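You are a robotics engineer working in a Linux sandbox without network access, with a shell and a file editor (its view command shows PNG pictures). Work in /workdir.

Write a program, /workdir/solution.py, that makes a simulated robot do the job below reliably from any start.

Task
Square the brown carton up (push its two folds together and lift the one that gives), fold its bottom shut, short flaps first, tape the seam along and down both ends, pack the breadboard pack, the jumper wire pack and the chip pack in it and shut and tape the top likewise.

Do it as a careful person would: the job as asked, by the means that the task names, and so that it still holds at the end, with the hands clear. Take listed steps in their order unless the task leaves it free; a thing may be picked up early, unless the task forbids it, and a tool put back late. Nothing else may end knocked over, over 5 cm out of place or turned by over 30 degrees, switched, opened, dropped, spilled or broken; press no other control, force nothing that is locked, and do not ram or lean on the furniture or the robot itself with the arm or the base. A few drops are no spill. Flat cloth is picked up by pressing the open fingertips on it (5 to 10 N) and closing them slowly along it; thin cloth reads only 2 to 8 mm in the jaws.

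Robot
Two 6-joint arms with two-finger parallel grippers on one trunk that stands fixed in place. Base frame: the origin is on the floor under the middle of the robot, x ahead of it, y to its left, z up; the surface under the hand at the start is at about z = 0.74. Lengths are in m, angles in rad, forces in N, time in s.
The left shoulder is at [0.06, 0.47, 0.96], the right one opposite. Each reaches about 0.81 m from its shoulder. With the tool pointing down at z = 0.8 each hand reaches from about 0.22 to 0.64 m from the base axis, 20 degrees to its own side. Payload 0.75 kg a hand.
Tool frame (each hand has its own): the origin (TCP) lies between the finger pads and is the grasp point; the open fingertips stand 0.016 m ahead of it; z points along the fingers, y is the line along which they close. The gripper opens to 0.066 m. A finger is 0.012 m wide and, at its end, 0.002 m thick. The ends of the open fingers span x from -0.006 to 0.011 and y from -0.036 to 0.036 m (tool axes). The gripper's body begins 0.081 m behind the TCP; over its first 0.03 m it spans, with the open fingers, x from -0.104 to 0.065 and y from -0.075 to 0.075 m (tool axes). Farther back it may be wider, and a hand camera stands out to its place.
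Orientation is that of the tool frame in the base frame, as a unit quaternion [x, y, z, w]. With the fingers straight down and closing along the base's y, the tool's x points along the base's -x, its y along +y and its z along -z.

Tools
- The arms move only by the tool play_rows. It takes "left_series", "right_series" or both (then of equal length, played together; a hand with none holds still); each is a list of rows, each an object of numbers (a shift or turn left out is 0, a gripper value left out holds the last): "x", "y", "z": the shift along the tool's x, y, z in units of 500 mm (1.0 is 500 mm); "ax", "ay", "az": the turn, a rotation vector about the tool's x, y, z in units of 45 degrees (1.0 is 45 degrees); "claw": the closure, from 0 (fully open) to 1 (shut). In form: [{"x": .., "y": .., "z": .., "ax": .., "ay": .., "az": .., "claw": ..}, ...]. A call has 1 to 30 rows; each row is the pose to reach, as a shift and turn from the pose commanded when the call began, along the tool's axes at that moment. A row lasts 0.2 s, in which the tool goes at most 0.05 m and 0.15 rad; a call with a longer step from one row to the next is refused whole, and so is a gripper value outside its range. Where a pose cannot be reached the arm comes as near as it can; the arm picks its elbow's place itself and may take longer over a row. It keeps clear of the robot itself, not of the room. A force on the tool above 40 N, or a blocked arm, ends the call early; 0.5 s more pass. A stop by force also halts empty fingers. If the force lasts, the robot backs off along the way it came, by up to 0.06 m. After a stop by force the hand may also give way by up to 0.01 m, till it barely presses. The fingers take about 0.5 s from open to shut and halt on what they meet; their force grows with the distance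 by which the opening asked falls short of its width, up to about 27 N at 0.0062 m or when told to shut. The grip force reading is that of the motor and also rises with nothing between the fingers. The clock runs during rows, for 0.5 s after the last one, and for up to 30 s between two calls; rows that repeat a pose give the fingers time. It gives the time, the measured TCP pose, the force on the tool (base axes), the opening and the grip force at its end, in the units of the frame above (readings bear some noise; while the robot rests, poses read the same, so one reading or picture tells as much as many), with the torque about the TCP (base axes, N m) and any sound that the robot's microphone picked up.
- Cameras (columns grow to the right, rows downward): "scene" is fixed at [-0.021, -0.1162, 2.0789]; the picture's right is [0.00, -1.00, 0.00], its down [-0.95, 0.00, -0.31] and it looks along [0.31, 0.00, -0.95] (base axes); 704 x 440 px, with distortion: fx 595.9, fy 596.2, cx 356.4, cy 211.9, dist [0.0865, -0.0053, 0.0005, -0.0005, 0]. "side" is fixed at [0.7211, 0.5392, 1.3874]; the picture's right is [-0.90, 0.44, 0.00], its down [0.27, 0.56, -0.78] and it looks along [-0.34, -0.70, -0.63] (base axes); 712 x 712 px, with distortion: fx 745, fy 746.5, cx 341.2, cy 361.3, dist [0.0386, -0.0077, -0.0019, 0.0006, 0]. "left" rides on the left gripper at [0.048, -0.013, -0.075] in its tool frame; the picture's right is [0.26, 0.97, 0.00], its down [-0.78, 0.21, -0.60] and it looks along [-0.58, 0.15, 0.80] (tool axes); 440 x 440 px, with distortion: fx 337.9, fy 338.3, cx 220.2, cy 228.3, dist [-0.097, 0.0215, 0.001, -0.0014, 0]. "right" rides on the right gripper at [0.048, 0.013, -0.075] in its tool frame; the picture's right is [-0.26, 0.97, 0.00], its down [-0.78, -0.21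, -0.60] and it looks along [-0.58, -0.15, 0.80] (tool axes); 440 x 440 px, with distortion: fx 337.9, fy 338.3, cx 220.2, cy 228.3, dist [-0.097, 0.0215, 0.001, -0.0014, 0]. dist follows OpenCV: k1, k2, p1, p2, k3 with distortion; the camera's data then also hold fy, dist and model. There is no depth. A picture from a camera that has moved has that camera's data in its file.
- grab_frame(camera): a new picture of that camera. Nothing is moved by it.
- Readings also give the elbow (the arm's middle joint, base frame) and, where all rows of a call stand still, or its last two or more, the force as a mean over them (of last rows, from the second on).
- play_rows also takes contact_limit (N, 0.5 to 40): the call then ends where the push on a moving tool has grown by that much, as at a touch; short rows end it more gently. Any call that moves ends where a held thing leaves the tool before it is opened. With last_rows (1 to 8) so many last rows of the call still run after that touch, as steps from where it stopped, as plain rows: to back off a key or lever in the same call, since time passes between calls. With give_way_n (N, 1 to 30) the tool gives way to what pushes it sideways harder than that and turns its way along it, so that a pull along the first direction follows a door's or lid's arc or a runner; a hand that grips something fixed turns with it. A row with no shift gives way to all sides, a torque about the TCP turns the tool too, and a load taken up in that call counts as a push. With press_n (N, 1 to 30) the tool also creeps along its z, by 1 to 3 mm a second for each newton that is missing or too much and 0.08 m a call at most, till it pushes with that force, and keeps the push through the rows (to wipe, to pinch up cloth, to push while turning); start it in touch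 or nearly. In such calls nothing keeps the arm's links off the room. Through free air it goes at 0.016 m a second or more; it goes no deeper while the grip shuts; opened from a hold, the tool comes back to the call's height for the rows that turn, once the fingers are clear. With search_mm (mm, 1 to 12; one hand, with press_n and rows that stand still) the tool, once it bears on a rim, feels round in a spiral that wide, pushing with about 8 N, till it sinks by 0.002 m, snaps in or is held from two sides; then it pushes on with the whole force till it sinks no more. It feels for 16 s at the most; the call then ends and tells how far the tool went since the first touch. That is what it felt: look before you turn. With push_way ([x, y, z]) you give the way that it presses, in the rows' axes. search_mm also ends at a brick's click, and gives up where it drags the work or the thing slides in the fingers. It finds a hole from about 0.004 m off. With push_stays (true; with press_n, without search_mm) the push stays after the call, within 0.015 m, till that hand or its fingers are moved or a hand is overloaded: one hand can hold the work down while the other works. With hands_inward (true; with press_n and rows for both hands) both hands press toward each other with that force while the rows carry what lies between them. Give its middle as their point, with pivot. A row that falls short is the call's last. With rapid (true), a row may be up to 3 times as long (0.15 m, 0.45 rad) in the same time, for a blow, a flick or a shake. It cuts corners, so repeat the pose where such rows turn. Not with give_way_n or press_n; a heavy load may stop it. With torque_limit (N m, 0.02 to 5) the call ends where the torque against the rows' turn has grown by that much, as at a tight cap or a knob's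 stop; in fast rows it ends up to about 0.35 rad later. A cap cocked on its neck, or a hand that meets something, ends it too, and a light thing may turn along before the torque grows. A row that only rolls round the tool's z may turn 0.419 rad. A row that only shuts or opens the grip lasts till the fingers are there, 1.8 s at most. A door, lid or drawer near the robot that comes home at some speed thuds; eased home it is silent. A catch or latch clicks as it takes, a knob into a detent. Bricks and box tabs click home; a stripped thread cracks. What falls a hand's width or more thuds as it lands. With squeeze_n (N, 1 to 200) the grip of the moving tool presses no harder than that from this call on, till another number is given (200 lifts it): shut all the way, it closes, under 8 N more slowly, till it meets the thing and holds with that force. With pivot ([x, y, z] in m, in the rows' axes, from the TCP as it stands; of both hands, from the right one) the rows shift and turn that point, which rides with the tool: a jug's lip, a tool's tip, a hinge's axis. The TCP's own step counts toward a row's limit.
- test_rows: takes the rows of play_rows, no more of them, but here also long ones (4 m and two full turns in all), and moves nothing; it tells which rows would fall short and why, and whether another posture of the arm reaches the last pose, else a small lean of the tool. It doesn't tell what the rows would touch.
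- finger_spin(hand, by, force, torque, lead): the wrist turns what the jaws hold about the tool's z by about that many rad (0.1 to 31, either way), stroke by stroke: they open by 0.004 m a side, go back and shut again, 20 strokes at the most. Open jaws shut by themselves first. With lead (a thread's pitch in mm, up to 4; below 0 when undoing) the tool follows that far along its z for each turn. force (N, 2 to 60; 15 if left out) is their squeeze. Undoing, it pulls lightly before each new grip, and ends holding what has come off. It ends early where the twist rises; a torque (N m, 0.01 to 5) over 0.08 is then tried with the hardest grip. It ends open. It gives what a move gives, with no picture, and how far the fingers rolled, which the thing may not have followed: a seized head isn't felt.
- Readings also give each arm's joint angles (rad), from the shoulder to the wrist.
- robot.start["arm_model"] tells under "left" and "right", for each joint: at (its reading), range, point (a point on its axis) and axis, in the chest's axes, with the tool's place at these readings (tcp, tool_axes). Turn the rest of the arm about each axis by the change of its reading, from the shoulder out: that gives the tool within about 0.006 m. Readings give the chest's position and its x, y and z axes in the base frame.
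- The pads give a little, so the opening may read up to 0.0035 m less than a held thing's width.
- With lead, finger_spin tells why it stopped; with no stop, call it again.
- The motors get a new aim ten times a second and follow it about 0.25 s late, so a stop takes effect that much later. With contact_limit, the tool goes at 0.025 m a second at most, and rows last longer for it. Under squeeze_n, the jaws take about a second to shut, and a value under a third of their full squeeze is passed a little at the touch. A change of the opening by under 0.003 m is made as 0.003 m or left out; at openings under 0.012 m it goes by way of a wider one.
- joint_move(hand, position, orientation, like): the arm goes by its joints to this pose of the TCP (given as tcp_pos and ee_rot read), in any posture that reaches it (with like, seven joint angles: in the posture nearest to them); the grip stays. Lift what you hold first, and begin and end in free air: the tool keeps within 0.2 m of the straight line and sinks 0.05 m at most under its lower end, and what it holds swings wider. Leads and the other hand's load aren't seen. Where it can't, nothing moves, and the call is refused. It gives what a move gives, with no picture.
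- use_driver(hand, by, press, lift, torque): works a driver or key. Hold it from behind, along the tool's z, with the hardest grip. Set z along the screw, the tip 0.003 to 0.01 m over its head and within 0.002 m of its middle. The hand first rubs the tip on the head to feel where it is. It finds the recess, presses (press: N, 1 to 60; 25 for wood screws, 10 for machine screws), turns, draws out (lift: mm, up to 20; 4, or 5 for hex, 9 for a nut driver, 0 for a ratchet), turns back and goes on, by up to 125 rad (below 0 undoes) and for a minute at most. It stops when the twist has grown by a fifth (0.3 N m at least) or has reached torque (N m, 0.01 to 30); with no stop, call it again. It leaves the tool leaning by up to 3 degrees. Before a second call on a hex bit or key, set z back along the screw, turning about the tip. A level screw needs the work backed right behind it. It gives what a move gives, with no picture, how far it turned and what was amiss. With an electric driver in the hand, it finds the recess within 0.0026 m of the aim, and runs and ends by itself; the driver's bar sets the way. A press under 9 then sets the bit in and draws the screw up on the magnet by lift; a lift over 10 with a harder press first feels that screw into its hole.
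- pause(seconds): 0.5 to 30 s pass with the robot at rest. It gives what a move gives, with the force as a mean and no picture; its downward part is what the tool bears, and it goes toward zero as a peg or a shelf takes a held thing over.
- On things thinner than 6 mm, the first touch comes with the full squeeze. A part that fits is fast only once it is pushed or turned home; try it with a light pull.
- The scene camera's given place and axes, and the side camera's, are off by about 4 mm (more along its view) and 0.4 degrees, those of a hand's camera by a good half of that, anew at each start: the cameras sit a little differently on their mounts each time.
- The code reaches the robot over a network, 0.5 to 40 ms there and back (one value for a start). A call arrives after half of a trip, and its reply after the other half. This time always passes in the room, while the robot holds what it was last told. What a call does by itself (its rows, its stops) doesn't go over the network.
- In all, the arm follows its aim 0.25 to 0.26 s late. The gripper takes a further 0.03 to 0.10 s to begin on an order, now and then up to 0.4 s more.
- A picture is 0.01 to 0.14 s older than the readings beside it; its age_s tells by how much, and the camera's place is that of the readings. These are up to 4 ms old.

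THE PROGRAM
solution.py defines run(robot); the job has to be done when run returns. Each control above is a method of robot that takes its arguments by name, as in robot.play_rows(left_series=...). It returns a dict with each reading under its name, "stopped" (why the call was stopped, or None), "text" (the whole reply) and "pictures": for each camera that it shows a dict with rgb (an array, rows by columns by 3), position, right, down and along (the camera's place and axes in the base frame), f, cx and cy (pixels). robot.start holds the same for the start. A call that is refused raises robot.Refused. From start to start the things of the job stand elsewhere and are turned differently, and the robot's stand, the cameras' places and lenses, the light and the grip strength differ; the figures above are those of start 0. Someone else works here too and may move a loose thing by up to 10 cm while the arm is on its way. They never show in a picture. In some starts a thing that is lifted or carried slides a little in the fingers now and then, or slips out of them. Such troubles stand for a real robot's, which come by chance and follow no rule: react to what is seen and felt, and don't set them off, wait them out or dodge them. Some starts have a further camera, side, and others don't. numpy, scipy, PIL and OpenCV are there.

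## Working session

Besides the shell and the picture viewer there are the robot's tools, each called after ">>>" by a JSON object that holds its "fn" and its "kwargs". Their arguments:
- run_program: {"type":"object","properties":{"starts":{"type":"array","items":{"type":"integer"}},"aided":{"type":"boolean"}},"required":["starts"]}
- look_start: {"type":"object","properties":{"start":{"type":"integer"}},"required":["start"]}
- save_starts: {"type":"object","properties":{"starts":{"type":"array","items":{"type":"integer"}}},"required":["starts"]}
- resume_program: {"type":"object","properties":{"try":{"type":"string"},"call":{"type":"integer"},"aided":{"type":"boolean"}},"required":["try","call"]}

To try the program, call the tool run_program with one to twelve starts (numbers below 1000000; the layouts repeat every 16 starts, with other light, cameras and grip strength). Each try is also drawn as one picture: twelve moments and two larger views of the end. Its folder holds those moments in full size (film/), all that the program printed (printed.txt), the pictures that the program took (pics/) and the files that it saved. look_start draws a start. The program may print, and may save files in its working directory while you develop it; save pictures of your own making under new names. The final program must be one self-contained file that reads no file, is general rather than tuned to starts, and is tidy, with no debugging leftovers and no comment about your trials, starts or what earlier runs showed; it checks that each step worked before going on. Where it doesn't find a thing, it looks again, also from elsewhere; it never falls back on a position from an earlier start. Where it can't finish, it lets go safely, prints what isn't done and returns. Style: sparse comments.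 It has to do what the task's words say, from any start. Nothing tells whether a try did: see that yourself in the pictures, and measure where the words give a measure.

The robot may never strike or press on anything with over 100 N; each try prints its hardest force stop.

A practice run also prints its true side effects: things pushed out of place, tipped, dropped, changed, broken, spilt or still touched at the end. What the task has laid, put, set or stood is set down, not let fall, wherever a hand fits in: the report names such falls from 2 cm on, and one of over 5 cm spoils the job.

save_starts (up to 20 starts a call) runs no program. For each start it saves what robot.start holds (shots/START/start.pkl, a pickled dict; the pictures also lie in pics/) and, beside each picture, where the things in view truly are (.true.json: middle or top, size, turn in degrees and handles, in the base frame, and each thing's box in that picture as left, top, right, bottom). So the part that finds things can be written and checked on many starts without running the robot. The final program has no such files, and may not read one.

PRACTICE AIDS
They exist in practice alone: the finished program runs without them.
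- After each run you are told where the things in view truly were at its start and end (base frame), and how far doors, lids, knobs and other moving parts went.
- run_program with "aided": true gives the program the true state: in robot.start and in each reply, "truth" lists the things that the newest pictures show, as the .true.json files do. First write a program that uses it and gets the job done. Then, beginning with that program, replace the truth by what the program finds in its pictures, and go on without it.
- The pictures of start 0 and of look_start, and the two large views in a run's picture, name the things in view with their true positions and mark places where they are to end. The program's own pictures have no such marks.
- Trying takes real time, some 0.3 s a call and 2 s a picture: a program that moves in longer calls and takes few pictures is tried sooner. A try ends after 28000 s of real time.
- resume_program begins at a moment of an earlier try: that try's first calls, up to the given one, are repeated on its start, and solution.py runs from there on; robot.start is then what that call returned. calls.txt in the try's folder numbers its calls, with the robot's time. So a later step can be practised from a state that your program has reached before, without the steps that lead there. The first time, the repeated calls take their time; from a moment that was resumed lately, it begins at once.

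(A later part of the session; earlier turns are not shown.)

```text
truly, at the end (base frame, m): brown carton middle [0.419, -0.052, 0.885], turned -95.0 degrees; breadboard pack middle [0.376, 0.562, 0.81], turned -179.0 degrees; brown carton inside top [0.463, -0.056, 0.814], turned -95.0 degrees; jumper wire pack middle [0.376, 0.477, 0.813], turned -179.0 degrees; chip pack middle [0.376, 0.392, 0.812], turned 1.0 degrees; brown carton left top flap middle [0.346, 0.053, 0.813], turned to 0.9 degrees (shut 90.0, open 0.0); brown carton front top flap middle [0.333, -0.044, 0.885], turned to 0.2 degrees (shut 90.0, open 0.0); brown carton left wall middle [0.428, 0.046, 0.813], turned to 87.7 degrees (shut 90.0, open 0.0); brown carton right top flap middle [0.327, -0.148, 0.814], turned to 1.2 degrees (shut 90.0, open 0.0); brown carton right wall middle [0.409, -0.156, 0.814], turned to 87.7 degrees (shut 90.0, open 0.0); red meter lead middle [0.57, 0.358, 0.806]; red tape gun middle [0.523, -0.518, 0.769], turned 12.0 degrees; brown carton left bottom flap middle [0.471, 0.006, 0.815], turned to 89.7 degrees (shut 90.0, open 0.0); black meter lead middle [0.576, 0.356, 0.806]
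truly, parts that move: brown carton back wall turns from 90 (shut) to 0 (open) degrees: 178 at the start, 45 to 178 on the way, 92.3 at the end; brown carton back bottom flap turns from 90 (shut) to 0 (open) degrees: 0 at the start, -0.4 to 90.3 on the way, 89.6 at the end; brown carton back top flap turns from 90 (shut) to 0 (open) degrees: 0 at the start, -0.7 to 19.3 on the way, 7.2 at the end; brown carton left wall turns from 90 (shut) to 0 (open) degrees: 2 at the start, 2 to 135 on the way, 87.7 at the end; brown carton left bottom flap turns from 90 (shut) to 0 (open) degrees: 0 at the start, 0 to 129.5 on the way, 89.7 at the end; brown carton left top flap turns from 90 (shut) to 0 (open) degrees: 0 at the start, -1.9 to 1.5 on the way, 0.9 at the end; brown carton front bottom flap turns from 90 (shut) to 0 (open) degrees: 0 at the start, -0.2 to 90.3 on the way, 89.9 at the end; brown carton front top flap turns from 90 (shut) to 0 (open) degrees: 0 at the start, -11.8 to 6.4 on the way, 0.2 at the end
Trying again: a move was stopped: stopped in row 6 (left hand): the force on the tool passed its limit at 44 N (the readings are from after the stop); the commanded pose is now the measured one.
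Trying again: the carton is not between the hands.
Trying again: a move was stopped: stopped in row 4 (left hand): the force on the tool passed its limit at 42 N (the readings are from after the stop); the commanded pose is now the measured one.
Trying again: a move was stopped: stopped in row 2 (left hand): the force on the tool passed its limit at 44 N (the readings are from after the stop); the commanded pose is now the measured one.
Trying again: a move was stopped: stopped in row 2 (left hand): the force on the tool passed its limit at 43 N (the readings are from after the stop); the commanded pose is now the measured one.
Trying again: a move was stopped: stopped in row 3 (left hand): the force on the tool passed its limit at 43 N (the readings are from after the stop); the commanded pose is now the measured one.
Trying again: the carton does not stand as it should.
Trying again: a move was stopped: stopped in row 3 (left hand): the force on the tool passed its limit at 43 N (the readings are from after the stop); the commanded pose is now the measured one.
Trying again: a move was stopped: stopped in row 3 (left hand): the force on the tool passed its limit at 42 N (the readings are from after the stop); the commanded pose is now the measured one.
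Stopped: the breadboard pack is not in the carton. Not done: pack the three packs, fold the short top flaps, shut and tape the top.

start 98: the program ran to its end; ended at 1232 s after 825 calls; force stops 0; side effects: none; picture: runs/112_start98/film.png
truly, at the start (base frame, m): brown carton middle [0.365, -0.16, 0.742], turned -90.0 degrees; breadboard pack middle [0.525, 0.026, 0.75], turned -21.0 degrees; brown carton inside top [0.32, -0.16, 0.813], turned -90.0 degrees; jumper wire pack middle [0.411, 0.013, 0.753], turned -96.0 degrees; chip pack middle [0.282, -0.017, 0.752], turned -15.0 degrees; brown carton back wall middle [0.365, -0.3, 0.751], turned to 178.0 degrees (shut 90.0, open 0.0); brown carton back top flap middle [0.451, -0.3, 0.751], turned to 0.0 degrees (shut 90.0, open 0.0); brown carton back bottom flap middle [0.279, -0.3, 0.751], turned to 0.0 degrees (shut 90.0, open 0.0); brown carton left wall middle [0.365, -0.13, 0.748], turned to 2.0 degrees (shut 90.0, open 0.0); brown carton left bottom flap middle [0.283, -0.13, 0.748], turned to 0.0 degrees (shut 90.0, open 0.0); red tape gun middle [0.414, -0.511, 0.769], turned 10.0 degrees; brown carton front top flap middle [0.451, -0.16, 0.742], turned to 0.0 degrees (shut 90.0, open 0.0); brown carton left top flap middle [0.447, -0.13, 0.748], turned to 0.0 degrees (shut 90.0, open 0.0); brown carton front bottom flap middle [0.279, -0.16, 0.742], turned to 0.0 degrees (shut 90.0, open 0.0); red meter lead middle [0.57, 0.358, 0.806]; black meter lead middle [0.577, 0.356, 0.806]
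truly, at the end (base frame, m): brown carton middle [0.397, -0.093, 0.792], turned -53.0 degrees; breadboard pack middle [0.357, -0.126, 0.753], turned 38.0 degrees; brown carton inside top [0.34, -0.136, 0.748], turned -53.0 degrees; jumper wire pack middle [0.347, -0.134, 0.776], turned 36.0 degrees; chip pack middle [0.336, -0.138, 0.801], turned 37.0 degrees; red tape gun middle [0.416, -0.514, 0.769], turned 9.0 degrees; brown carton right top flap middle [0.38, -0.192, 0.839], turned to 90.0 degrees (shut 90.0, open 0.0); brown carton back top flap middle [0.315, -0.162, 0.843], turned to 90.0 degrees (shut 90.0, open 0.0); brown carton back wall middle [0.286, -0.184, 0.792], turned to 92.5 degrees (shut 90.0, open 0.0); brown carton right wall middle [0.403, -0.22, 0.792], turned to 87.5 degrees (shut 90.0, open 0.0); brown carton front top flap middle [0.369, -0.114, 0.843], turned to 90.3 degrees (shut 90.0, open 0.0); red meter lead middle [0.57, 0.358, 0.806]; brown carton left top flap middle [0.303, -0.084, 0.839], turned to 90.0 degrees (shut 90.0, open 0.0); brown carton left wall middle [0.28, -0.057, 0.792], turned to 87.5 degrees (shut 90.0, open 0.0); black meter lead middle [0.577, 0.356, 0.806]; brown carton back bottom flap middle [0.315, -0.162, 0.742], turned to 90.0 degrees (shut 90.0, open 0.0)
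truly, parts that move: brown carton back wall turns from 90 (shut) to 0 (open) degrees: 178 at the start, 45 to 178 on the way, 92.5 at the end; brown carton back top flap turns from 90 (shut) to 0 (open) degrees: 0 at the start, -0.9 to 90.4 on the way, 90 at the end; brown carton back bottom flap turns from 90 (shut) to 0 (open) degrees: 0 at the start, -0.6 to 90.4 on the way, 90 at the end; brown carton left wall turns from 90 (shut) to 0 (open) degrees: 2 at the start, 2 to 135 on the way, 87.5 at the end; brown carton left bottom flap turns from 90 (shut) to 0 (open) degrees: 0 at the start, 0 to 133.4 on the way, 89.7 at the end; brown carton front top flap turns from 90 (shut) to 0 (open) degrees: 0 at the start, -6.8 to 90.3 on the way, 90.3 at the end; brown carton left top flap turns from 90 (shut) to 0 (open) degrees: 0 at the start, 0 to 133 on the way, 90 at the end; brown carton front bottom flap turns from 90 (shut) to 0 (open) degrees: 0 at the start, -0.7 to 90.3 on the way, 90 at the end
Trying again: a move was stopped: stopped in row 7 (left hand): the held thing left the tool; the commanded pose is now the measured one.
Trying again: the carton has been moved.
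Trying again: a move was stopped: stopped in row 7 (right hand): the held thing left the tool; the commanded pose is now the measured one.
The carton is packed, shut and taped at both ends.

start 99: the program ran to its end; ended at 670 s after 471 calls; force stops 0; side effects: none; picture: runs/112_start99/film.png
truly, at the start (base frame, m): brown carton middle [0.487, -0.042, 0.742], turned -73.0 degrees; breadboard pack middle [0.524, 0.144, 0.75], turned 2.0 degrees; brown carton inside top [0.444, -0.055, 0.813], turned -73.0 degrees; jumper wire pack middle [0.393, 0.122, 0.753], turned 4.0 degrees; chip pack middle [0.311, 0.037, 0.752], turned -98.0 degrees; brown carton back bottom flap middle [0.446, -0.201, 0.751], turned to 0.0 degrees (shut 90.0, open 0.0); brown carton front bottom flap middle [0.404, -0.068, 0.742], turned to 0.0 degrees (shut 90.0, open 0.0); brown carton left bottom flap middle [0.399, -0.038, 0.748], turned to 0.0 degrees (shut 90.0, open 0.0); brown carton back wall middle [0.529, -0.176, 0.751], turned to 178.0 degrees (shut 90.0, open 0.0); brown carton left wall middle [0.478, -0.013, 0.748], turned to 2.0 degrees (shut 90.0, open 0.0); brown carton back top flap middle [0.611, -0.15, 0.751], turned to 0.0 degrees (shut 90.0, open 0.0); brown carton front top flap middle [0.569, -0.016, 0.742], turned to 0.0 degrees (shut 90.0, open 0.0); brown carton left top flap middle [0.556, 0.011, 0.748], turned to 0.0 degrees (shut 90.0, open 0.0); red tape gun middle [0.522, -0.421, 0.769], turned 34.0 degrees; red meter lead middle [0.57, 0.408, 0.806]; black meter lead middle [0.577, 0.406, 0.806]
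truly, at the end (base frame, m): brown carton middle [0.339, -0.086, 0.861], turned -83.0 degrees; breadboard pack middle [0.374, 0.562, 0.81], turned 0.0 degrees; brown carton inside top [0.41, -0.077, 0.906], turned -83.0 degrees; jumper wire pack middle [0.373, 0.476, 0.813], turned 0.0 degrees; chip pack middle [0.372, 0.391, 0.812], turned -1.0 degrees; brown carton left wall middle [0.398, 0.021, 0.861], turned to 87.9 degrees (shut 90.0, open 0.0); brown carton left bottom flap middle [0.401, -0.014, 0.908], turned to 89.7 degrees (shut 90.0, open 0.0); brown carton right wall middle [0.423, -0.181, 0.861], turned to 87.9 degrees (shut 90.0, open 0.0); brown carton right bottom flap middle [0.42, -0.145, 0.908], turned to 89.7 degrees (shut 90.0, open 0.0); brown carton front bottom flap middle [0.374, -0.082, 0.912], turned to 90.0 degrees (shut 90.0, open 0.0); brown carton left top flap middle [0.398, 0.02, 0.779], turned to 1.4 degrees (shut 90.0, open 0.0); red tape gun middle [0.524, -0.422, 0.769], turned 34.0 degrees; brown carton back bottom flap middle [0.446, -0.078, 0.912], turned to 89.8 degrees (shut 90.0, open 0.0); red meter lead middle [0.57, 0.408, 0.806]; black meter lead middle [0.577, 0.406, 0.806]
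truly, parts that move: brown carton back bottom flap turns from 90 (shut) to 0 (open) degrees: 0 at the start, -0.7 to 90.3 on the way, 89.8 at the end; brown carton front bottom flap turns from 90 (shut) to 0 (open) degrees: 0 at the start, -1.1 to 90.3 on the way, 90 at the end; brown carton left bottom flap turns from 90 (shut) to 0 (open) degrees: 0 at the start, 0 to 135.2 on the way, 89.7 at the end; brown carton back wall turns from 90 (shut) to 0 (open) degrees: 178 at the start, 45 to 178 on the way, 92.1 at the end; brown carton left wall turns from 90 (shut) to 0 (open) degrees: 2 at the start, 2 to 135 on the way, 87.9 at the end; brown carton back top flap turns from 90 (shut) to 0 (open) degrees: 0 at the start, -0.9 to 12.2 on the way, 1.3 at the end; brown carton front top flap turns from 90 (shut) to 0 (open) degrees: 0 at the start, -4.2 to 7.1 on the way, 5.3 at the end; brown carton left top flap turns from 90 (shut) to 0 (open) degrees: 0 at the start, 0 to 2.5 on the way, 1.4 at the end
Trying again: the carton is not between the hands.
Trying again: the carton is not between the hands.
Trying again: the carton is not between the hands.
Stopped: the carton does not turn over. Not done: turn it over, pack the three packs, fold the short top flaps, shut and tape the top.

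start 100: the program ran to its end; ended at 1134 s after 790 calls; force stops 1, the hardest at 40 N; side effects: none; picture: runs/112_start100/film.png
truly, at the start (base frame, m): brown carton middle [0.365, -0.11, 0.742], turned -90.0 degrees; breadboard pack middle [0.568, 0.031, 0.75], turned -20.0 degrees; brown carton inside top [0.32, -0.11, 0.813], turned -90.0 degrees; jumper wire pack middle [0.395, 0.143, 0.753], turned -43.0 degrees; chip pack middle [0.402, 0.057, 0.752], turned -173.0 degrees; brown carton back wall middle [0.365, -0.25, 0.751], turned to 178.0 degrees (shut 90.0, open 0.0); brown carton back top flap middle [0.451, -0.25, 0.751], turned to 0.0 degrees (shut 90.0, open 0.0); brown carton left wall middle [0.365, -0.08, 0.748], turned to 2.0 degrees (shut 90.0, open 0.0); brown carton front top flap middle [0.451, -0.11, 0.742], turned to 0.0 degrees (shut 90.0, open 0.0); brown carton back bottom flap middle [0.279, -0.25, 0.751], turned to 0.0 degrees (shut 90.0, open 0.0); brown carton left top flap middle [0.447, -0.08, 0.748], turned to 0.0 degrees (shut 90.0, open 0.0); brown carton right top flap middle [0.447, -0.28, 0.744], turned to -0.0 degrees (shut 90.0, open 0.0); brown carton front bottom flap middle [0.279, -0.11, 0.742], turned to 0.0 degrees (shut 90.0, open 0.0); brown carton left bottom flap middle [0.283, -0.08, 0.748], turned to 0.0 degrees (shut 90.0, open 0.0); red tape gun middle [0.414, -0.461, 0.769], turned 10.0 degrees; red meter lead middle [0.57, 0.408, 0.806]
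truly, at the end (base frame, m): brown carton middle [0.396, -0.09, 0.792], turned -53.0 degrees; breadboard pack middle [0.356, -0.124, 0.755], turned 37.0 degrees; brown carton inside top [0.339, -0.134, 0.748], turned -53.0 degrees; jumper wire pack middle [0.343, -0.125, 0.778], turned 37.0 degrees; chip pack middle [0.336, -0.131, 0.803], turned -142.0 degrees; red tape gun middle [0.422, -0.466, 0.769], turned 7.0 degrees; brown carton right top flap middle [0.38, -0.189, 0.839], turned to 90.0 degrees (shut 90.0, open 0.0); brown carton back top flap middle [0.313, -0.159, 0.843], turned to 89.9 degrees (shut 90.0, open 0.0); brown carton back wall middle [0.285, -0.181, 0.792], turned to 92.1 degrees (shut 90.0, open 0.0); brown carton right wall middle [0.402, -0.217, 0.792], turned to 87.9 degrees (shut 90.0, open 0.0); brown carton left top flap middle [0.301, -0.082, 0.839], turned to 90.0 degrees (shut 90.0, open 0.0); brown carton front top flap middle [0.368, -0.112, 0.843], turned to 90.3 degrees (shut 90.0, open 0.0); brown carton left wall middle [0.278, -0.055, 0.792], turned to 87.9 degrees (shut 90.0, open 0.0); red meter lead middle [0.57, 0.408, 0.806]; brown carton back bottom flap middle [0.313, -0.159, 0.742], turned to 90.0 degrees (shut 90.0, open 0.0); black meter lead middle [0.577, 0.406, 0.806]
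truly, parts that move: brown carton back wall turns from 90 (shut) to 0 (open) degrees: 178 at the start, 45 to 178 on the way, 92.1 at the end; brown carton back top flap turns from 90 (shut) to 0 (open) degrees: 0 at the start, -0.7 to 90.3 on the way, 89.9 at the end; brown carton left wall turns from 90 (shut) to 0 (open) degrees: 2 at the start, 2 to 135 on the way, 87.9 at the end; brown carton front top flap turns from 90 (shut) to 0 (open) degrees: 0 at the start, -5.2 to 90.4 on the way, 90.3 at the end; brown carton back bottom flap turns from 90 (shut) to 0 (open) degrees: 0 at the start, -0.1 to 90.3 on the way, 90 at the end; brown carton left top flap turns from 90 (shut) to 0 (open) degrees: 0 at the start, 0 to 132.9 on the way, 90 at the end; brown carton right top flap turns from 90 (shut) to 0 (open) degrees: -0 at the start, -0 to 131.9 on the way, 90 at the end; brown carton front bottom flap turns from 90 (shut) to 0 (open) degrees: 0 at the start, -0.8 to 90.4 on the way, 90 at the end
Trying again: a move was stopped: stopped in row 30 (right hand): the held thing left the tool; the commanded pose is now the measured one.
Trying again: a move was stopped: stopped in row 7 (right hand): the force on the tool passed its limit at 40 N (the readings are from after the stop); the commanded pose is now the measured one.
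The carton is packed, shut and taped at both ends.

start 103: the program ran to its end; ended at 510 s after 433 calls; force stops 3, the hardest at 41 N; side effects: none; picture: runs/112_start103/film.png
truly, at the start (base frame, m): brown carton middle [0.362, -0.149, 0.742], turned -113.0 degrees; breadboard pack middle [0.525, -0.008, 0.75], turned -11.0 degrees; brown carton inside top [0.321, -0.132, 0.813], turned -113.0 degrees; jumper wire pack middle [0.411, 0.019, 0.753], turned -162.0 degrees; chip pack middle [0.388, 0.096, 0.752], turned 8.0 degrees; brown carton back wall middle [0.306, -0.278, 0.751], turned to 178.0 degrees (shut 90.0, open 0.0); brown carton back top flap middle [0.386, -0.312, 0.751], turned to 0.0 degrees (shut 90.0, open 0.0); brown carton back bottom flap middle [0.227, -0.244, 0.751], turned to 0.0 degrees (shut 90.0, open 0.0); brown carton left wall middle [0.374, -0.122, 0.748], turned to 2.0 degrees (shut 90.0, open 0.0); brown carton front top flap middle [0.441, -0.184, 0.742], turned to 0.0 degrees (shut 90.0, open 0.0); brown carton left top flap middle [0.45, -0.154, 0.748], turned to 0.0 degrees (shut 90.0, open 0.0); brown carton front bottom flap middle [0.283, -0.115, 0.742], turned to 0.0 degrees (shut 90.0, open 0.0); brown carton left bottom flap middle [0.298, -0.089, 0.748], turned to 0.0 degrees (shut 90.0, open 0.0); red tape gun middle [0.499, -0.485, 0.769], turned 15.0 degrees
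truly, at the end (base frame, m): brown carton middle [0.356, -0.045, 0.742], turned -85.0 degrees; breadboard pack middle [0.374, 0.562, 0.81], turned 0.0 degrees; brown carton inside top [0.312, -0.049, 0.813], turned -85.0 degrees; jumper wire pack middle [0.373, 0.477, 0.813], turned 180.0 degrees; chip pack middle [0.373, 0.392, 0.812], turned 0.0 degrees; brown carton back bottom flap middle [0.281, -0.175, 0.811], turned to 0.0 degrees (shut 90.0, open 0.0); brown carton right bottom flap middle [0.288, -0.214, 0.775], turned to -0.1 degrees (shut 90.0, open 0.0); brown carton right wall middle [0.371, -0.207, 0.775], turned to 28.1 degrees (shut 90.0, open 0.0); brown carton back wall middle [0.367, -0.168, 0.812], turned to 151.9 degrees (shut 90.0, open 0.0); brown carton left bottom flap middle [0.27, -0.013, 0.778], turned to 0.1 degrees (shut 90.0, open 0.0); red tape gun middle [0.499, -0.485, 0.769], turned 15.0 degrees; brown carton left wall middle [0.353, -0.006, 0.778], turned to 28.1 degrees (shut 90.0, open 0.0); red meter lead middle [0.57, 0.358, 0.806]; black meter lead middle [0.577, 0.356, 0.806]; brown carton left top flap middle [0.435, 0.002, 0.778], turned to -0.1 degrees (shut 90.0, open 0.0); brown carton back top flap middle [0.453, -0.16, 0.811], turned to 0.4 degrees (shut 90.0, open 0.0)
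truly, parts that move: brown carton back wall turns from 90 (shut) to 0 (open) degrees: 178 at the start, 71.8 to 178 on the way, 151.9 at the end; brown carton back top flap turns from 90 (shut) to 0 (open) degrees: 0 at the start, 0 to 1.5 on the way, 0.4 at the end; brown carton back bottom flap turns from 90 (shut) to 0 (open) degrees: 0 at the start, 0 to 0 on the way, 0 at the end; brown carton left wall turns from 90 (shut) to 0 (open) degrees: 2 at the start, 2 to 108.2 on the way, 28.1 at the end; brown carton front top flap turns from 90 (shut) to 0 (open) degrees: 0 at the start, 0 to 1.2 on the way, 0.2 at the end; brown carton left top flap turns from 90 (shut) to 0 (open) degrees: 0 at the start, -0.1 to 0 on the way, -0.1 at the end; brown carton front bottom flap turns from 90 (shut) to 0 (open) degrees: 0 at the start, 0 to 0.1 on the way, 0 at the end; brown carton left bottom flap turns from 90 (shut) to 0 (open) degrees: 0 at the start, 0 to 0.4 on the way, 0.1 at the end
Trying again: the fingers came down on the breadboard pack.
Trying again: a move was stopped: stopped in row 2 (left hand): the force on the tool passed its limit at 40 N (the readings are from after the stop); the commanded pose is now the measured one.
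Trying again: the flat carton is not to be seen.
Trying again: the flat carton is not to be seen.
Trying again: a move was stopped: stopped in row 3 (right hand): the force on the tool passed its limit at 41 N (the readings are from after the stop); the commanded pose is now the measured one.
Trying again: a move was stopped: stopped in row 4 (right hand): the force on the tool passed its limit at 41 N (the readings are from after the stop); the commanded pose is now the measured one.
Stopped: the carton does not open. Not done: square the carton up, stand it bottom up, fold the short bottom flaps, shut and tape the bottom, turn it over, pack the three packs, fold the short top flaps, shut and tape the top.
```

```bash
cd /workdir && cp dev/p_v3/*.py p/ && ./final.sh && cmp solution.py dev/solution_v3.py; diff -r dev/p_v3 dev/p_v4; cat p/m_job.py
```

```text
1892 /workdir/solution.py
diff -r dev/p_v3/m_job.py dev/p_v4/m_job.py
257c257
<         """Turn the carton over onto its taped bottom."""
---
>         """Turn the carton over onto its taped bottom. The hands start tilted, so that they pass over the bench."""
261,262c261,262
<         self.clasp(box, grip, 195, -15)
<         self.carry([(grip + UP * 0.02, box.W, 195, -15)])
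---
>         self.clasp(box, grip, 195, -24)
>         self.carry([(grip + UP * 0.02, box.W, 195, -24)])


# Squaring the carton up and turning it

ENDS = LONG / 2 + BOARD
FLAT_AT = V(0.34, -0.045, TABLE)
TURN_AT, LOAD_AT = V(0.37, -0.08), V(0.34, 0.01, 0)
FOLD_AT, NEAR_AT = V(0.355, -0.1, 35), V(0.38, -0.11, 30)
RIM = {"bottom": 0.912, "top": 0.8425}
FOLDS = ((0, 0, 0, 0), (0, 70, 0, 70), (90, 90, 90, 90), (35, 80, 35, 80), (35, 75, 0, 75), (0, 0, 0, 70), (0, 70, 0, 0))


class Tube:
    """The carton lying on its front wall, whose middle is c."""
    end, flaps = "side", ()

    def __init__(self, x, y, yaw, shear=2.2):
        self.c, self.yaw, self.shear, self.W = V(x, y, TABLE), yaw, shear, Rz(yaw)

    def model(self):
        return lying(*self.c[:2], self.yaw, self.shear)


class Box:
    """The standing carton: the middle c of its upper rim, u along the seam and v across it.
    Flap angles go far, right, near, left."""

    def __init__(self, end, x, y, yaw, shear=90, *flaps):
        self.end, self.c, self.yaw, self.shear, self.flaps = end, V(x, y, RIM[end]), yaw, shear, flaps or (0,) * 4
        self.W = Rz(yaw)
        self.v, self.u = self.W[:, 0], self.W[:, 1]

    def at(self, u, v, z):
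        return self.c + self.W @ V(v, u, z)

    def holds(self, points, room=0.0):
        """Which points lie within its walls and under its rim."""
        v, u, z = ((points - self.c) @ self.W).T
        return (np.abs(v) < SHORT / 2 + room) & (np.abs(u) < LONG / 2 + room) & (z < room)

    def toward(self, other, part):
        x, y, _ = self.c + (other.c - self.c) * part
        return Box(self.end, x, y, self.yaw + (other.yaw - self.yaw) * part)

    def model(self):
        lower = (90 * (self.end == "top"),) * 4
        return {"card": carton(self.c - UP * HIGH / 2, self.W @ Ry(-90), self.shear, lower, self.flaps)}

    def tape_in(self, views):
        """Which pieces of the strip show: eight along the seam, then three down each end."""

        def shows(view, spots, out):
            places = spots + self.v * np.add.outer((0, -0.045, 0.045), np.linspace(-0.006, 0.006, 5))[..., None, None]
            tint = ndimage.map_coordinates(view.tint[..., 1], view.pixels(places.reshape(-1, 3)).T[::-1], order=1)
            middle, *beside = tint.reshape(3, 5, -1).mean(1)
            return unit(view.p - spots[0]) @ out > 0.3 and middle.max() < min(-0.75, np.min(beside) - 0.2, 0.85 * middle.min())

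        depths = [0.011], [0.028], np.arange(0.032, 0.047, 0.002)
        pieces = [([self.at(u, 0, 0.002)], UP) for u in np.linspace(-0.09, 0.09, 8)]
        pieces += [([self.at(side * ENDS, 0, -z) for z in piece], side * self.u) for side in (-1, 1) for piece in depths]
        return np.array([any(shows(view, *piece) for view in views) for piece in pieces])


class Turning(Packing):
    def examine(self, middle, yaw, ends, hands=HANDS):
        """The carton as it is. ends: which of its side, bottom and top may be up."""
        W = Rz(yaw)
        views = self.around(V(*middle, 0.88), W[:, 1], hands)
        seen = sightings(views, {"card": block(V(*middle, 0.84), W, 0.2)[None]}, 0.1)
        errors = lambda carton: misfit(views, seen, carton.model())
        fits = []
        for x, y in V(*middle) + np.outer((0, -0.025, 0.02), (1, 0)):
            guesses = [(partial(Box, end), V(x, y, yaw, 88, *flaps), V(0.02, 0.02, 8, 5, 12, 12, 12, 12))
                       for end in ends if end != "side" for flaps in FOLDS]
            guesses += [(Tube, V(*V(x, y) + W[:2, 1] * cos(shear) * SHORT / 2, yaw, shear), V(0.02, 0.02, 8, 15))
                        for shear in (2, 30, 60, 84) if "side" in ends]
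            fits += [kind(*solve(lambda x: errors(kind(*x)), start, doubt, (25, 12, 6, 3, 2, 1, 1)))
                     for kind, start, doubt in guesses]
            if max((np.abs(errors(fit)) < 3).mean() for fit in fits) > 0.85:
                break
        if "top" in ends and "bottom" in ends:
            # Shut and upside down, it has the same outline as upright and open; the tape tells them apart.
            taped = [fit for fit in fits if fit.end == "bottom" and fit.tape_in(views).mean() > 0.5]
            fits = taped or [fit for fit in fits if fit.end == "top"]
        card, other = ([(k, "card", view.ideal(np.argwhere((view.mask("card") | view.mask("roll")) == wanted)[::97, ::-1]))
                        for k, view in enumerate(views)] for wanted in (True, False))

        def cost(fit):
            """Where the views don't tell, the flaps count as folded."""
            left_out, taken_in = misfit(views, card, fit.model()) > 3, misfit(views, other, fit.model()) < -3
            return np.minimum(np.abs(errors(fit)), 6).sum() + 6 * left_out.sum() + 3 * taken_in.sum() - 0.3 * sum(fit.flaps)

        carton = min(fits, key=cost)
        if (np.abs(errors(carton)) < 3).sum() < 50 + 0.55 * len(errors(carton)):
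            raise Trouble("the carton does not stand as it should")
        if carton.end != "side":
            carton.tape = carton.tape_in(views)
            if carton.tape[:8].all() and not carton.tape.all():
                carton.tape |= carton.tape_in(self.around(carton.at(0, 0, -0.03), carton.u, hands, ENDS))
        return carton

    def find_carton(self, ends):
        return self.examine(*self.search("carton", self.spot_card), ends)

    def place_flat(self):
        """Draw the flat carton to where both hands can work on it."""
        for _ in range(5):
            flat = Tube(*self.search("flat carton", self.spot_flat))
            if np.abs(flat.c - FLAT_AT).max() < 0.012 and abs(flat.yaw) < 3:
                return flat
            grips = {"left": V(0, 0.06, 0.0085), "right": V(0, -0.16, 0.012)}
            far = {h: np.linalg.norm(flat.c + flat.W @ grip - SHOULDER[h]) for h, grip in grips.items()}
            if max(far.values()) > 0.725:
                grips = {min(far, key=far.get): V(0, -0.07, 0.012)}
            self.drag({h: (flat.c + flat.W @ grip, FLAT_AT + grip) for h, grip in grips.items()})
        raise Trouble("the flat carton does not slide")

    def pinch_folds(self, flat):
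        L, R, O, W = self.left, self.right, flat.c, flat.W
        ey = W[:, 1]
        L.use(V(0, -0.002, 0.012))
        R.use(V(0, -0.033, 0.012))
        self.swing({"left": (O + 0.118 * ey + 0.07 * UP, W @ leaning("left", 34), 1),
                    "right": (O - 0.258 * ey + 0.07 * UP, W @ leaning("right", 33), 0)})
        self.unmoved(flat)
        self.steer({h: (a.at - 0.053 * UP,) for h, a in self.arm.items()})
        self.steer({h: () for h in HANDS})
        floor = self.feel(HANDS)
        if any(place is None for place in floor.values()):
            raise Trouble("the fingertips did not find the table")
        self.floor = {h: floor[h][2] for h in HANDS}
        for h, rise in (("left", 0.0025), ("right", 0.008)):
            a = self.arm[h]
            a.at = V(*a.at[:2], floor[h][2] + rise)
        self.go({h: () for h in HANDS})
        for _ in range(2):
            self.steer({h: () for h in HANDS})
        for _ in range(5):
            self.steer({"left": (L.at - ey * 0.0038,), "right": (R.at + ey * 0.0034,)})
        for _ in range(15):
            if R.push @ ey > 7:
                break
            force = ey * max(R.push @ ey + 2.5, 1)
            self.steer({"left": (), "right": (R.at + ey * 0.001,)}, {"right": force}, {"left": -force})

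    def pop(self, W):
        """Push the folds together and lift the right one till the carton gives."""
        L, R = self.left, self.right
        ey = W[:, 1]
        span, force = np.linalg.norm(R.pos - L.pos), 12.5
        L.at = V(*L.pos[:2], L.at[2])
        for _ in range(25):
            way = unit(L.at - R.pos)
            high = R.at[2] > self.floor["right"] + 0.069
            force += high
            rise = 0.007 * np.cross(W[:, 0], way) * (R.push @ way > 9 and not high)
            self.steer({"left": (), "right": (R.at + rise,)}, {"right": way * force}, {"left": -ey * max(R.push @ ey, 0)})
            if span - np.linalg.norm(R.pos - L.pos) > 0.008 or force > 19:
                break
        R.relax()

    def square(self):
        flat = self.place_flat()
        L, R, W = self.left, self.right, flat.W
        ey = W[:, 1]
        self.pinch_folds(flat)
        hinge = V(*R.pos[:2], self.floor["right"] + 0.005) + ey * SHORT
        arc = lambda angle: hinge + SHORT * (UP * sin(angle) - ey * cos(angle))
        self.pop(W)
        for angle in (40, 50, 60, 70, 80, 88, 94):
            self.steer({"left": (), "right": (arc(angle), W @ leaning("right", min(33, 60 - 0.55 * angle)))},
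                       brace={"right": unit(L.at - arc(angle)) * 5, "left": -ey * 4}, step=0.008)
        down = {"right": -UP * 12}
        R.rebase()
        self.steer({"right": (None, W @ leaning("right", -1))}, down, step=0.008, by_force=False)
        R.use(V(0, 0.033, 0.014))
        self.steer({"right": (None, W @ leaning("right", -9))}, down, step=0.008, by_force=False)
        L.relax()
        self.go({"left": (L.at + ey * 0.02 + UP * 0.01,)}, 0.01)
        self.go({"left": [(L.at + ey * 0.05 + UP * 0.05,), (L.at + ey * 0.12 + UP * 0.2,)]})
        top = R.at
        hinge = hinge + top - arc(94)
        for angle in (104, 114, 124, 133):
            self.steer({"right": (arc(angle),)}, {"right": -UP * min(12, 40 - angle / 4)}, step=0.008, by_force=False)
        R.relax()
        self.go({"right": [(arc(angle) + UP * (133 - angle) / 2500,) for angle in range(123, 82, -10)]}, 0.012)
        self.go({"right": (R.at + UP * 0.08,)})
        self.rest()

    def clasp_pose(self, h, W, roll, tilt):
        inward = -SIDE[h] * Y
        z = inward * cos(tilt) - UP * sin(tilt)
        return W @ Ry(roll) @ frame(z, np.cross(z, -(UP * cos(tilt) + inward * sin(tilt))))

    def clasp(self, carton, c, roll, tilt):
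        """Take the carton between the fingertips of both hands, by its end walls."""
        W, u = carton.W, carton.W[:, 1]
        for a in self.arm.values():
            a.use(V(0, 0, 0.014))
        self.swing({h: (c + SIDE[h] * u * (ENDS + 0.06) + UP * 0.12, self.clasp_pose(h, W, roll, tilt), 0.25) for h in HANDS})
        self.unmoved(carton)
        self.steer({h: (c + SIDE[h] * u * (ENDS + 0.03),) for h in HANDS}, step=0.03)
        self.steer({h: (c + SIDE[h] * u * (ENDS + 0.012),) for h in HANDS})
        self.steer({h: (c + SIDE[h] * u * ENDS,) for h in HANDS}, step=0.006)
        for force in (3, 5, 7):
            self.carry([(c, W, roll, tilt)], 0.006, force)

    def carry(self, way, step=0.02, force=7.0):
        """way: the poses of the point between the hands. The hands are aimed at the walls where they are."""
        L, R = self.left, self.right
        u, onward = unit(L.at - R.at), way[-1][1][:, 1]
        wide = (L.pos - R.pos) @ u / 2 - ENDS
        if wide < -0.006:
            raise Trouble("the carton is not between the hands")
        shift = np.clip((L.lead + R.lead + 0.7 * (L.at - L.pos + R.at - R.pos)) @ u / 2, -0.015, 0.015)
        for h, a in self.arm.items():
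            a.lead, a.yields = a.lead - u * (a.lead @ u), False
            a.at, keep = a.at + u * ((a.pos - a.at) @ u), a.at
            a.trim()
            a.at, a.press = keep, -SIDE[h] * onward * force
            a.lead = rv(np.cross(u, onward)) @ (a.lead + u * (shift + SIDE[h] * wide))
        self.go({h: [(c + SIDE[h] * W[:, 1] * ENDS, self.clasp_pose(h, W, roll, tilt)) for c, W, roll, tilt in way]
                 for h in HANDS}, step)

    def unclasp(self):
        u = unit(self.left.at - self.right.at)
        for a in self.arm.values():
            a.relax()
        self.go({h: (a.at + SIDE[h] * u * 0.012,) for h, a in self.arm.items()}, 0.004)
        self.go({h: [(a.at + SIDE[h] * u * 0.025,),
                     (a.at + SIDE[h] * u * 0.03 + UP * 0.12, rv(np.cross(UP, u) * -0.4 * SIDE[h]) @ a.R)]
                 for h, a in self.arm.items()})
        self.rest()

    def stand(self, tube):
        """Take up the lying tube and stand it on its top flaps."""
        W, level, aside = tube.W, np.eye(3), 0.028
        grip = tube.c + W @ V(-aside, -(SHORT / 2 + aside) / tan(tube.shear), BOARD + SHORT / 2 + aside)
        high, down = V(*TURN_AT, 0.935), V(*TURN_AT, RIM["bottom"] - HIGH / 2 + aside)
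        self.clasp(tube, grip, 90, 0)
        self.carry([(grip + UP * 0.03, W, 90, 0)])
        self.carry([(high, level, 90, 0)])
        for roll in range(105, 181, 15):
            self.carry([(high, level, roll, (90 - roll) / 7.5)], 0.012)
        self.carry([(down + UP * 0.01, level, 180, -12)], 0.01)
        self.carry([(down - UP * 0.002, level, 180, -12)], 0.005)
        self.unclasp()

    def slide(self, box, goal):
        """Shift and turn the standing carton on the table."""
        self.clasp(box, box.at(0, 0, -0.035), 0, 58)
        for step in (box.toward(goal, part) for part in (0.25, 0.5, 0.75, 1)):
            self.carry([(step.at(0, 0, -0.034), step.W, 0, 58)], 0.012)
        self.unclasp()

    def flip(self, box):
        """Turn the carton over onto its taped bottom."""
        level, below = np.eye(3), 0.034
        grip, high = box.at(0, 0, -below), V(*TURN_AT, 0.915)
        down = V(*TURN_AT, RIM["top"] - HIGH + below)
        self.clasp(box, grip, 195, -15)
        self.carry([(grip + UP * 0.02, box.W, 195, -15)])
        self.carry([(high, level, 195, -15)])
        for roll in range(180, 14, -15):
            self.carry([(high, level, roll, (105 - roll) / 6)], 0.012)
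        self.carry([(V(*TURN_AT, 0.84), level, 15, 20)], 0.012)
        self.carry([(down + UP * 0.01, level, 15, 30)], 0.01)
        self.carry([(down - UP * 0.002, level, 15, 32)], 0.005)
        self.unclasp()
```

```bash
cd /workdir && cat p/e_packs.py; cat runs/112_start93/printed.txt; ls runs/112_start93/pics | head -80; cat runs/112_start103/printed.txt
```

```text
# Handling the packs

def hand_points():
    """Points of the open hand, in tool axes: fingers, crossbar, housing, camera stalk and wrist."""
    boxes = [((0.002, s * (0.0345 + 0.15 * d), 0.016 - d), (0.017 + 0.6 * d, 0.003 + 0.3 * d, 0))
             for s in (1, -1) for d in np.arange(0, 0.07, 0.01)]
    boxes += [((0, 0, -0.093), (0.06, 0.15, 0.03)), ((-0.07, 0, -0.12), (0.076, 0.05, 0.043)),
              ((0.048, 0, -0.08), (0.034, 0.045, 0.018)), ((0, 0, -0.16), (0.07, 0.07, 0.1))]
    return np.vstack([V(*middle) + np.array(list(product(np.linspace(-0.5, 0.5, 2 + 5 * (size[2] > 0)), repeat=3))) * size
                      for middle, size in boxes])


HAND_POINTS = hand_points()
CARRY_HEIGHT, HOVER, HANDY = 0.89, V(0.02, 0, -0.075), V(0.46, 0.12)


class Packing(Seeing):
    carried = None

    def reaches(self, h, points, R):
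        a = self.arm[h]
        return all(a.margin(q) > 0.08 and q[2] > 0.58 and q[4] > 0.2 for q in (a.posture(p, R) for p in points))

    def drag(self, moves, force=6.0):
        """Press a fingertip on something and draw it along the table. moves: hand -> (from, to)."""

        def pose(h, p):
            home = SHOULDER[h] - p
            off_platform = Ry(np.clip(300 * (0.29 - p[0]), 0, 25))
            turn = off_platform @ Rz(math.degrees(math.atan2(-SIDE[h] * home[0], SIDE[h] * home[1])))
            for R in (turn @ leaning(h, tilt) for tilt in range(10, 47, 6)):
                if self.reaches(h, [p - R @ self.arm[h].tip + UP * z for z in (0, 0.07)], R):
                    break
            return p, R

        for h in moves:
            self.arm[h].use(V(0.002, SIDE[h] * 0.0345, 0.016))
        self.swing({h: (start + UP * 0.07, pose(h, start)[1], 0) for h, (start, _) in moves.items()})
        self.steer({h: (start + UP * 0.006,) for h, (start, _) in moves.items()})
        for part in (0, 0.5, 1, 1):
            self.steer({h: pose(h, start + (end - start) * part) for h, (start, end) in moves.items()},
                       {h: -UP * force for h in moves}, step=0.012 if part else 0.004, by_force=False)
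        for h in moves:
            self.arm[h].relax()
        self.go({h: [(self.arm[h].at + UP * 0.01,), (self.arm[h].at + UP * 0.07,)] for h in moves})
        self.rest(moves)

    def find_pack(self, name):
        pack = self.spot_pack(name, self.look("left"))
        if pack is None:
            self.go({"left": (V(*self.left.at[:2], max(self.left.at[2], 0.96)),)})
            self.rest()
            pack = self.search(name, partial(self.spot_pack, name), ["left"])
        return pack

    @staticmethod
    def grasp(pack, turn, lean, depth=1.0, ahead=0.0):
        """The TCP's pose with the jaws across the pack and the hand leaning along it."""
        low, W = max(pack.ground + 0.003, pack.ground + pack.size[2] - depth), Rz(pack.yaw + turn)
        return V(*pack.middle[:2], low + 0.016 * cos(lean) + 0.009 * abs(sin(lean))) + W[:, 0] * ahead, W @ Ry(lean) @ DOWN

    def can_grasp(self, pack, way):
        p, R = self.grasp(pack, *way)
        x, y, z = (points := p + HAND_POINTS @ R.T).T
        floor = np.where(x < 0.195, PLATFORM + 0.01, np.where(y > 0.23, BENCH, pack.ground))
        return (self.reaches("left", [p, p - R[:, 2] * 0.08, V(*p[:2], CARRY_HEIGHT)], R) and (z > floor).all()
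                and all(other.depth(points).max() < -0.003 for name, other in self.things.items() if name != pack.name))

    def pick(self, name, choose):
        """Take the pack in the way that choose(pack) gives. False if there is no such way."""
        L, pack, steady = self.left, self.things[name], False
        for _ in range(4):
            way = choose(pack)
            if way is None:
                return False
            p, R = self.grasp(pack, *way)
            L.use(np.zeros(3))
            self.swing({"left": (p + R @ HOVER, R, 0)}, hold=1)
            if steady:
                break
            before, pack = pack, self.find_pack(name)
            pack.yaw = before.yaw + wrapped(pack.yaw - before.yaw)
            self.things[name] = pack
            steady = np.linalg.norm(pack.middle - before.middle) < 0.012 and abs(pack.yaw - before.yaw) < 10
            if steady and np.linalg.norm(L.at - p) < 0.09:
                break
            self.go({"left": (V(*L.at[:2], max(L.at[2], CARRY_HEIGHT)),)})
        else:
            raise Trouble(f"the {name} is not where it was seen")
        p, R = self.grasp(pack, *way)
        self.steer({"left": (p + UP * (pack.size[2] + 0.004), R)})
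        self.settle(["left"], 0.001)
        self.steer({"left": (p,)}, step=0.01)
        if L.pos[2] > p[2] + 0.005 and L.push[2] < -8:
            raise Trouble(f"the fingers came down on the {name}")
        self.settle(["left"], 0.004, tries=1)
        self.go({"left": (None, None, 1)}, hold=4)
        if abs(L.width - pack.size[1]) > 0.005:
            raise Trouble(f"the fingers missed the {name}")
        self.carried = pack, way
        self.go({"left": (V(*p[:2], CARRY_HEIGHT),)}, 0.02)
        self.check_pack()
        return True

    def holds_pack(self):
        return self.carried is not None and self.left.width > 0.01

    def check_pack(self):
        if not self.holds_pack():
            raise Trouble(f"the {self.carried[0].name} has slipped out")

    def put(self, p, R):
        """Set the held pack down with the TCP at about p, and let go."""
        self.steer({"left": (p + UP * 0.012, R)})
        self.steer({"left": (p + UP * 0.004,)}, step=0.006)
        self.feel(["left"], far=0.012, force=3.0)
        self.left.relax()
        self.go({"left": (None, None, max(0.0, 1 - (self.carried[0].size[1] + 0.012) / 0.066))}, hold=2)
        self.carried = None

    def bench_spots(self):
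        free = np.zeros(GRID.shape[:2], bool)
        for y in (0.38, 0.47, 0.56):
            self.peer("left", self.vantages("left", V(0.38, y, BENCH))[0])
            free |= self.look("left").plan("bench", BENCH)
        free = ndimage.uniform_filter(free.astype(float), (65, 41)) > 0.97
        spots = []
        for x, y in sorted(GRID[free & (GRID[..., 1] > 0.39)].tolist(), key=lambda p: p[1] + 2 * abs(p[0] - 0.375)):
            spot = V(x, y, BENCH)
            if all(abs(x - other[0]) > 0.13 or abs(y - other[1]) > 0.085 for other in spots) and 0.3 < x < 0.5:
                spots.append(spot)
        if len(spots) < len(PACKS):
            raise Trouble("there is no room to set the packs aside")
        return spots

    def parking(self, pack, way):
        """The hand's pose that sets the pack, held in this way, on its spot on the bench; None if there is none."""
        parked = Pack(pack.name, self.spots[pack.name] + UP * pack.size[2] / 2, 0, pack.size)
        return next((self.grasp(parked, turn, *way[1:]) for turn in (0, 180) if self.can_grasp(parked, (turn, *way[1:]))), None)

    def way_aside(self, pack):
        turns = sorted((0, 180), key=lambda turn: abs(wrapped(pack.yaw + turn + 20, 360)))
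        return next(((turn, lean) for lean in (0, -12, 12, -24, 24, -36, 36) for turn in turns
                     if self.can_grasp(pack, (turn, lean)) and self.parking(pack, (turn, lean))), None)

    def lay_aside(self):
        pose = self.parking(*self.carried)
        if pose is None:
            raise Trouble("there is no room to set the pack down")
        p, R = pose
        self.swing({"left": (V(*p[:2], CARRY_HEIGHT), R)})
        self.check_pack()
        self.put(p, R)
        self.go({"left": [(V(*p[:2], CARRY_HEIGHT),), (p + R @ HOVER + UP * 0.025,)]}, hold=1)

    def set_aside(self, name):
        """Carry the pack to its spot on the bench or, if it can't be grasped, draw it to a better place."""
        if self.pick(name, self.way_aside):
            return self.lay_aside()
        pack = self.things[name]
        top = pack.middle + UP * pack.size[2] / 2
        goal = HANDY if pack.ground < BENCH - 0.01 else self.spots[name][:2]
        self.drag({"left": (top, top + np.r_[capped(goal - top[:2], 0.1), 0])})

    def stow(self, name, floor, box):
        """Lay the pack in the middle of the carton, where the short flaps pass it when they fold."""
        L = self.left
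        lean, depth = (-22, 0.013) if floor < TABLE + 0.015 else (-17, 0.016)

        def choose(pack):
            way = (wrapped(pack.yaw) - pack.yaw, lean, depth, pack.size[0] / 4)
            return way if pack.ground > BENCH - 0.01 and self.can_grasp(pack, way) else None

        if not self.pick(name, choose):
            self.set_aside(name)
            self.things[name] = self.find_pack(name)
            return self.rest()
        pack, way = self.carried
        p, R = self.grasp(Pack(name, V(*box.at(0, 0.009, 0)[:2], floor + pack.size[2] / 2), box.yaw, pack.size), 0, *way[1:])
        self.go({"left": (V(*L.at[:2], 0.96),)})
        self.swing({"left": (V(*p[:2], 0.96), R)})
        self.check_pack()
        self.unmoved(box)
        self.steer({"left": (V(*p[:2], 0.945),)})
        self.steer({"left": (V(*p[:2], 0.87),)})
        self.put(p, R)
        self.go({"left": (V(*p[:2], 0.96),)}, 0.02)
        self.rest()

    def packed(self, name, box):
        within = (np.abs((GRID - box.c[:2]) @ box.W[:2, :2]) < (SHORT / 2, LONG / 2)).all(-1)
        shows = lambda camera: (self.look(camera).plan(PACKS[name][0], box.c[2] - HIGH / 2) & within).sum() > 50
        seen = shows("scene")
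        for q in self.vantages("left", box.c)[:not seen]:
            self.peer("left", q)
            seen = shows("left")
            self.rest()
        return seen
Stopped: there is no room to set the packs aside. Not done: clear the table, square the carton up, stand it bottom up, fold the short bottom flaps, shut and tape the bottom, turn it over, pack the three packs, fold the short top flaps, shut and tape the top.
000_left.json
000_left.png
000_right.json
000_right.png
000_scene.json
000_scene.png
000_side.json
000_side.png
003_scene.json
003_scene.png
005_left.json
005_left.png
008_left.json
008_left.png
010_left.json
010_left.png
012_left.json
012_left.png
015_left.json
015_left.png
017_left.json
017_left.png
020_left.json
020_left.png
022_left.json
022_left.png
025_left.json
025_left.png
029_right.json
029_right.png
031_right.json
031_right.png
034_right.json
034_right.png
036_right.json
036_right.png
038_right.json
038_right.png
041_right.json
041_right.png
043_right.json
043_right.png
046_right.json
046_right.png
048_right.json
048_right.png
050_scene.json
050_scene.png
053_scene.json
053_scene.png
055_left.json
055_left.png
057_left.json
057_left.png
060_left.json
060_left.png
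Trying again: the fingers came down on the breadboard pack.
Trying again: a move was stopped: stopped in row 2 (left hand): the force on the tool passed its limit at 40 N (the readings are from after the stop); the commanded pose is now the measured one.
Trying again: the flat carton is not to be seen.
Trying again: the flat carton is not to be seen.
Trying again: a move was stopped: stopped in row 3 (right hand): the force on the tool passed its limit at 41 N (the readings are from after the stop); the commanded pose is now the measured one.
Trying again: a move was stopped: stopped in row 4 (right hand): the force on the tool passed its limit at 41 N (the readings are from after the stop); the commanded pose is now the measured one.
Stopped: the carton does not open. Not done: square the carton up, stand it bottom up, fold the short bottom flaps, shut and tape the bottom, turn it over, pack the three packs, fold the short top flaps, shut and tape the top.
```

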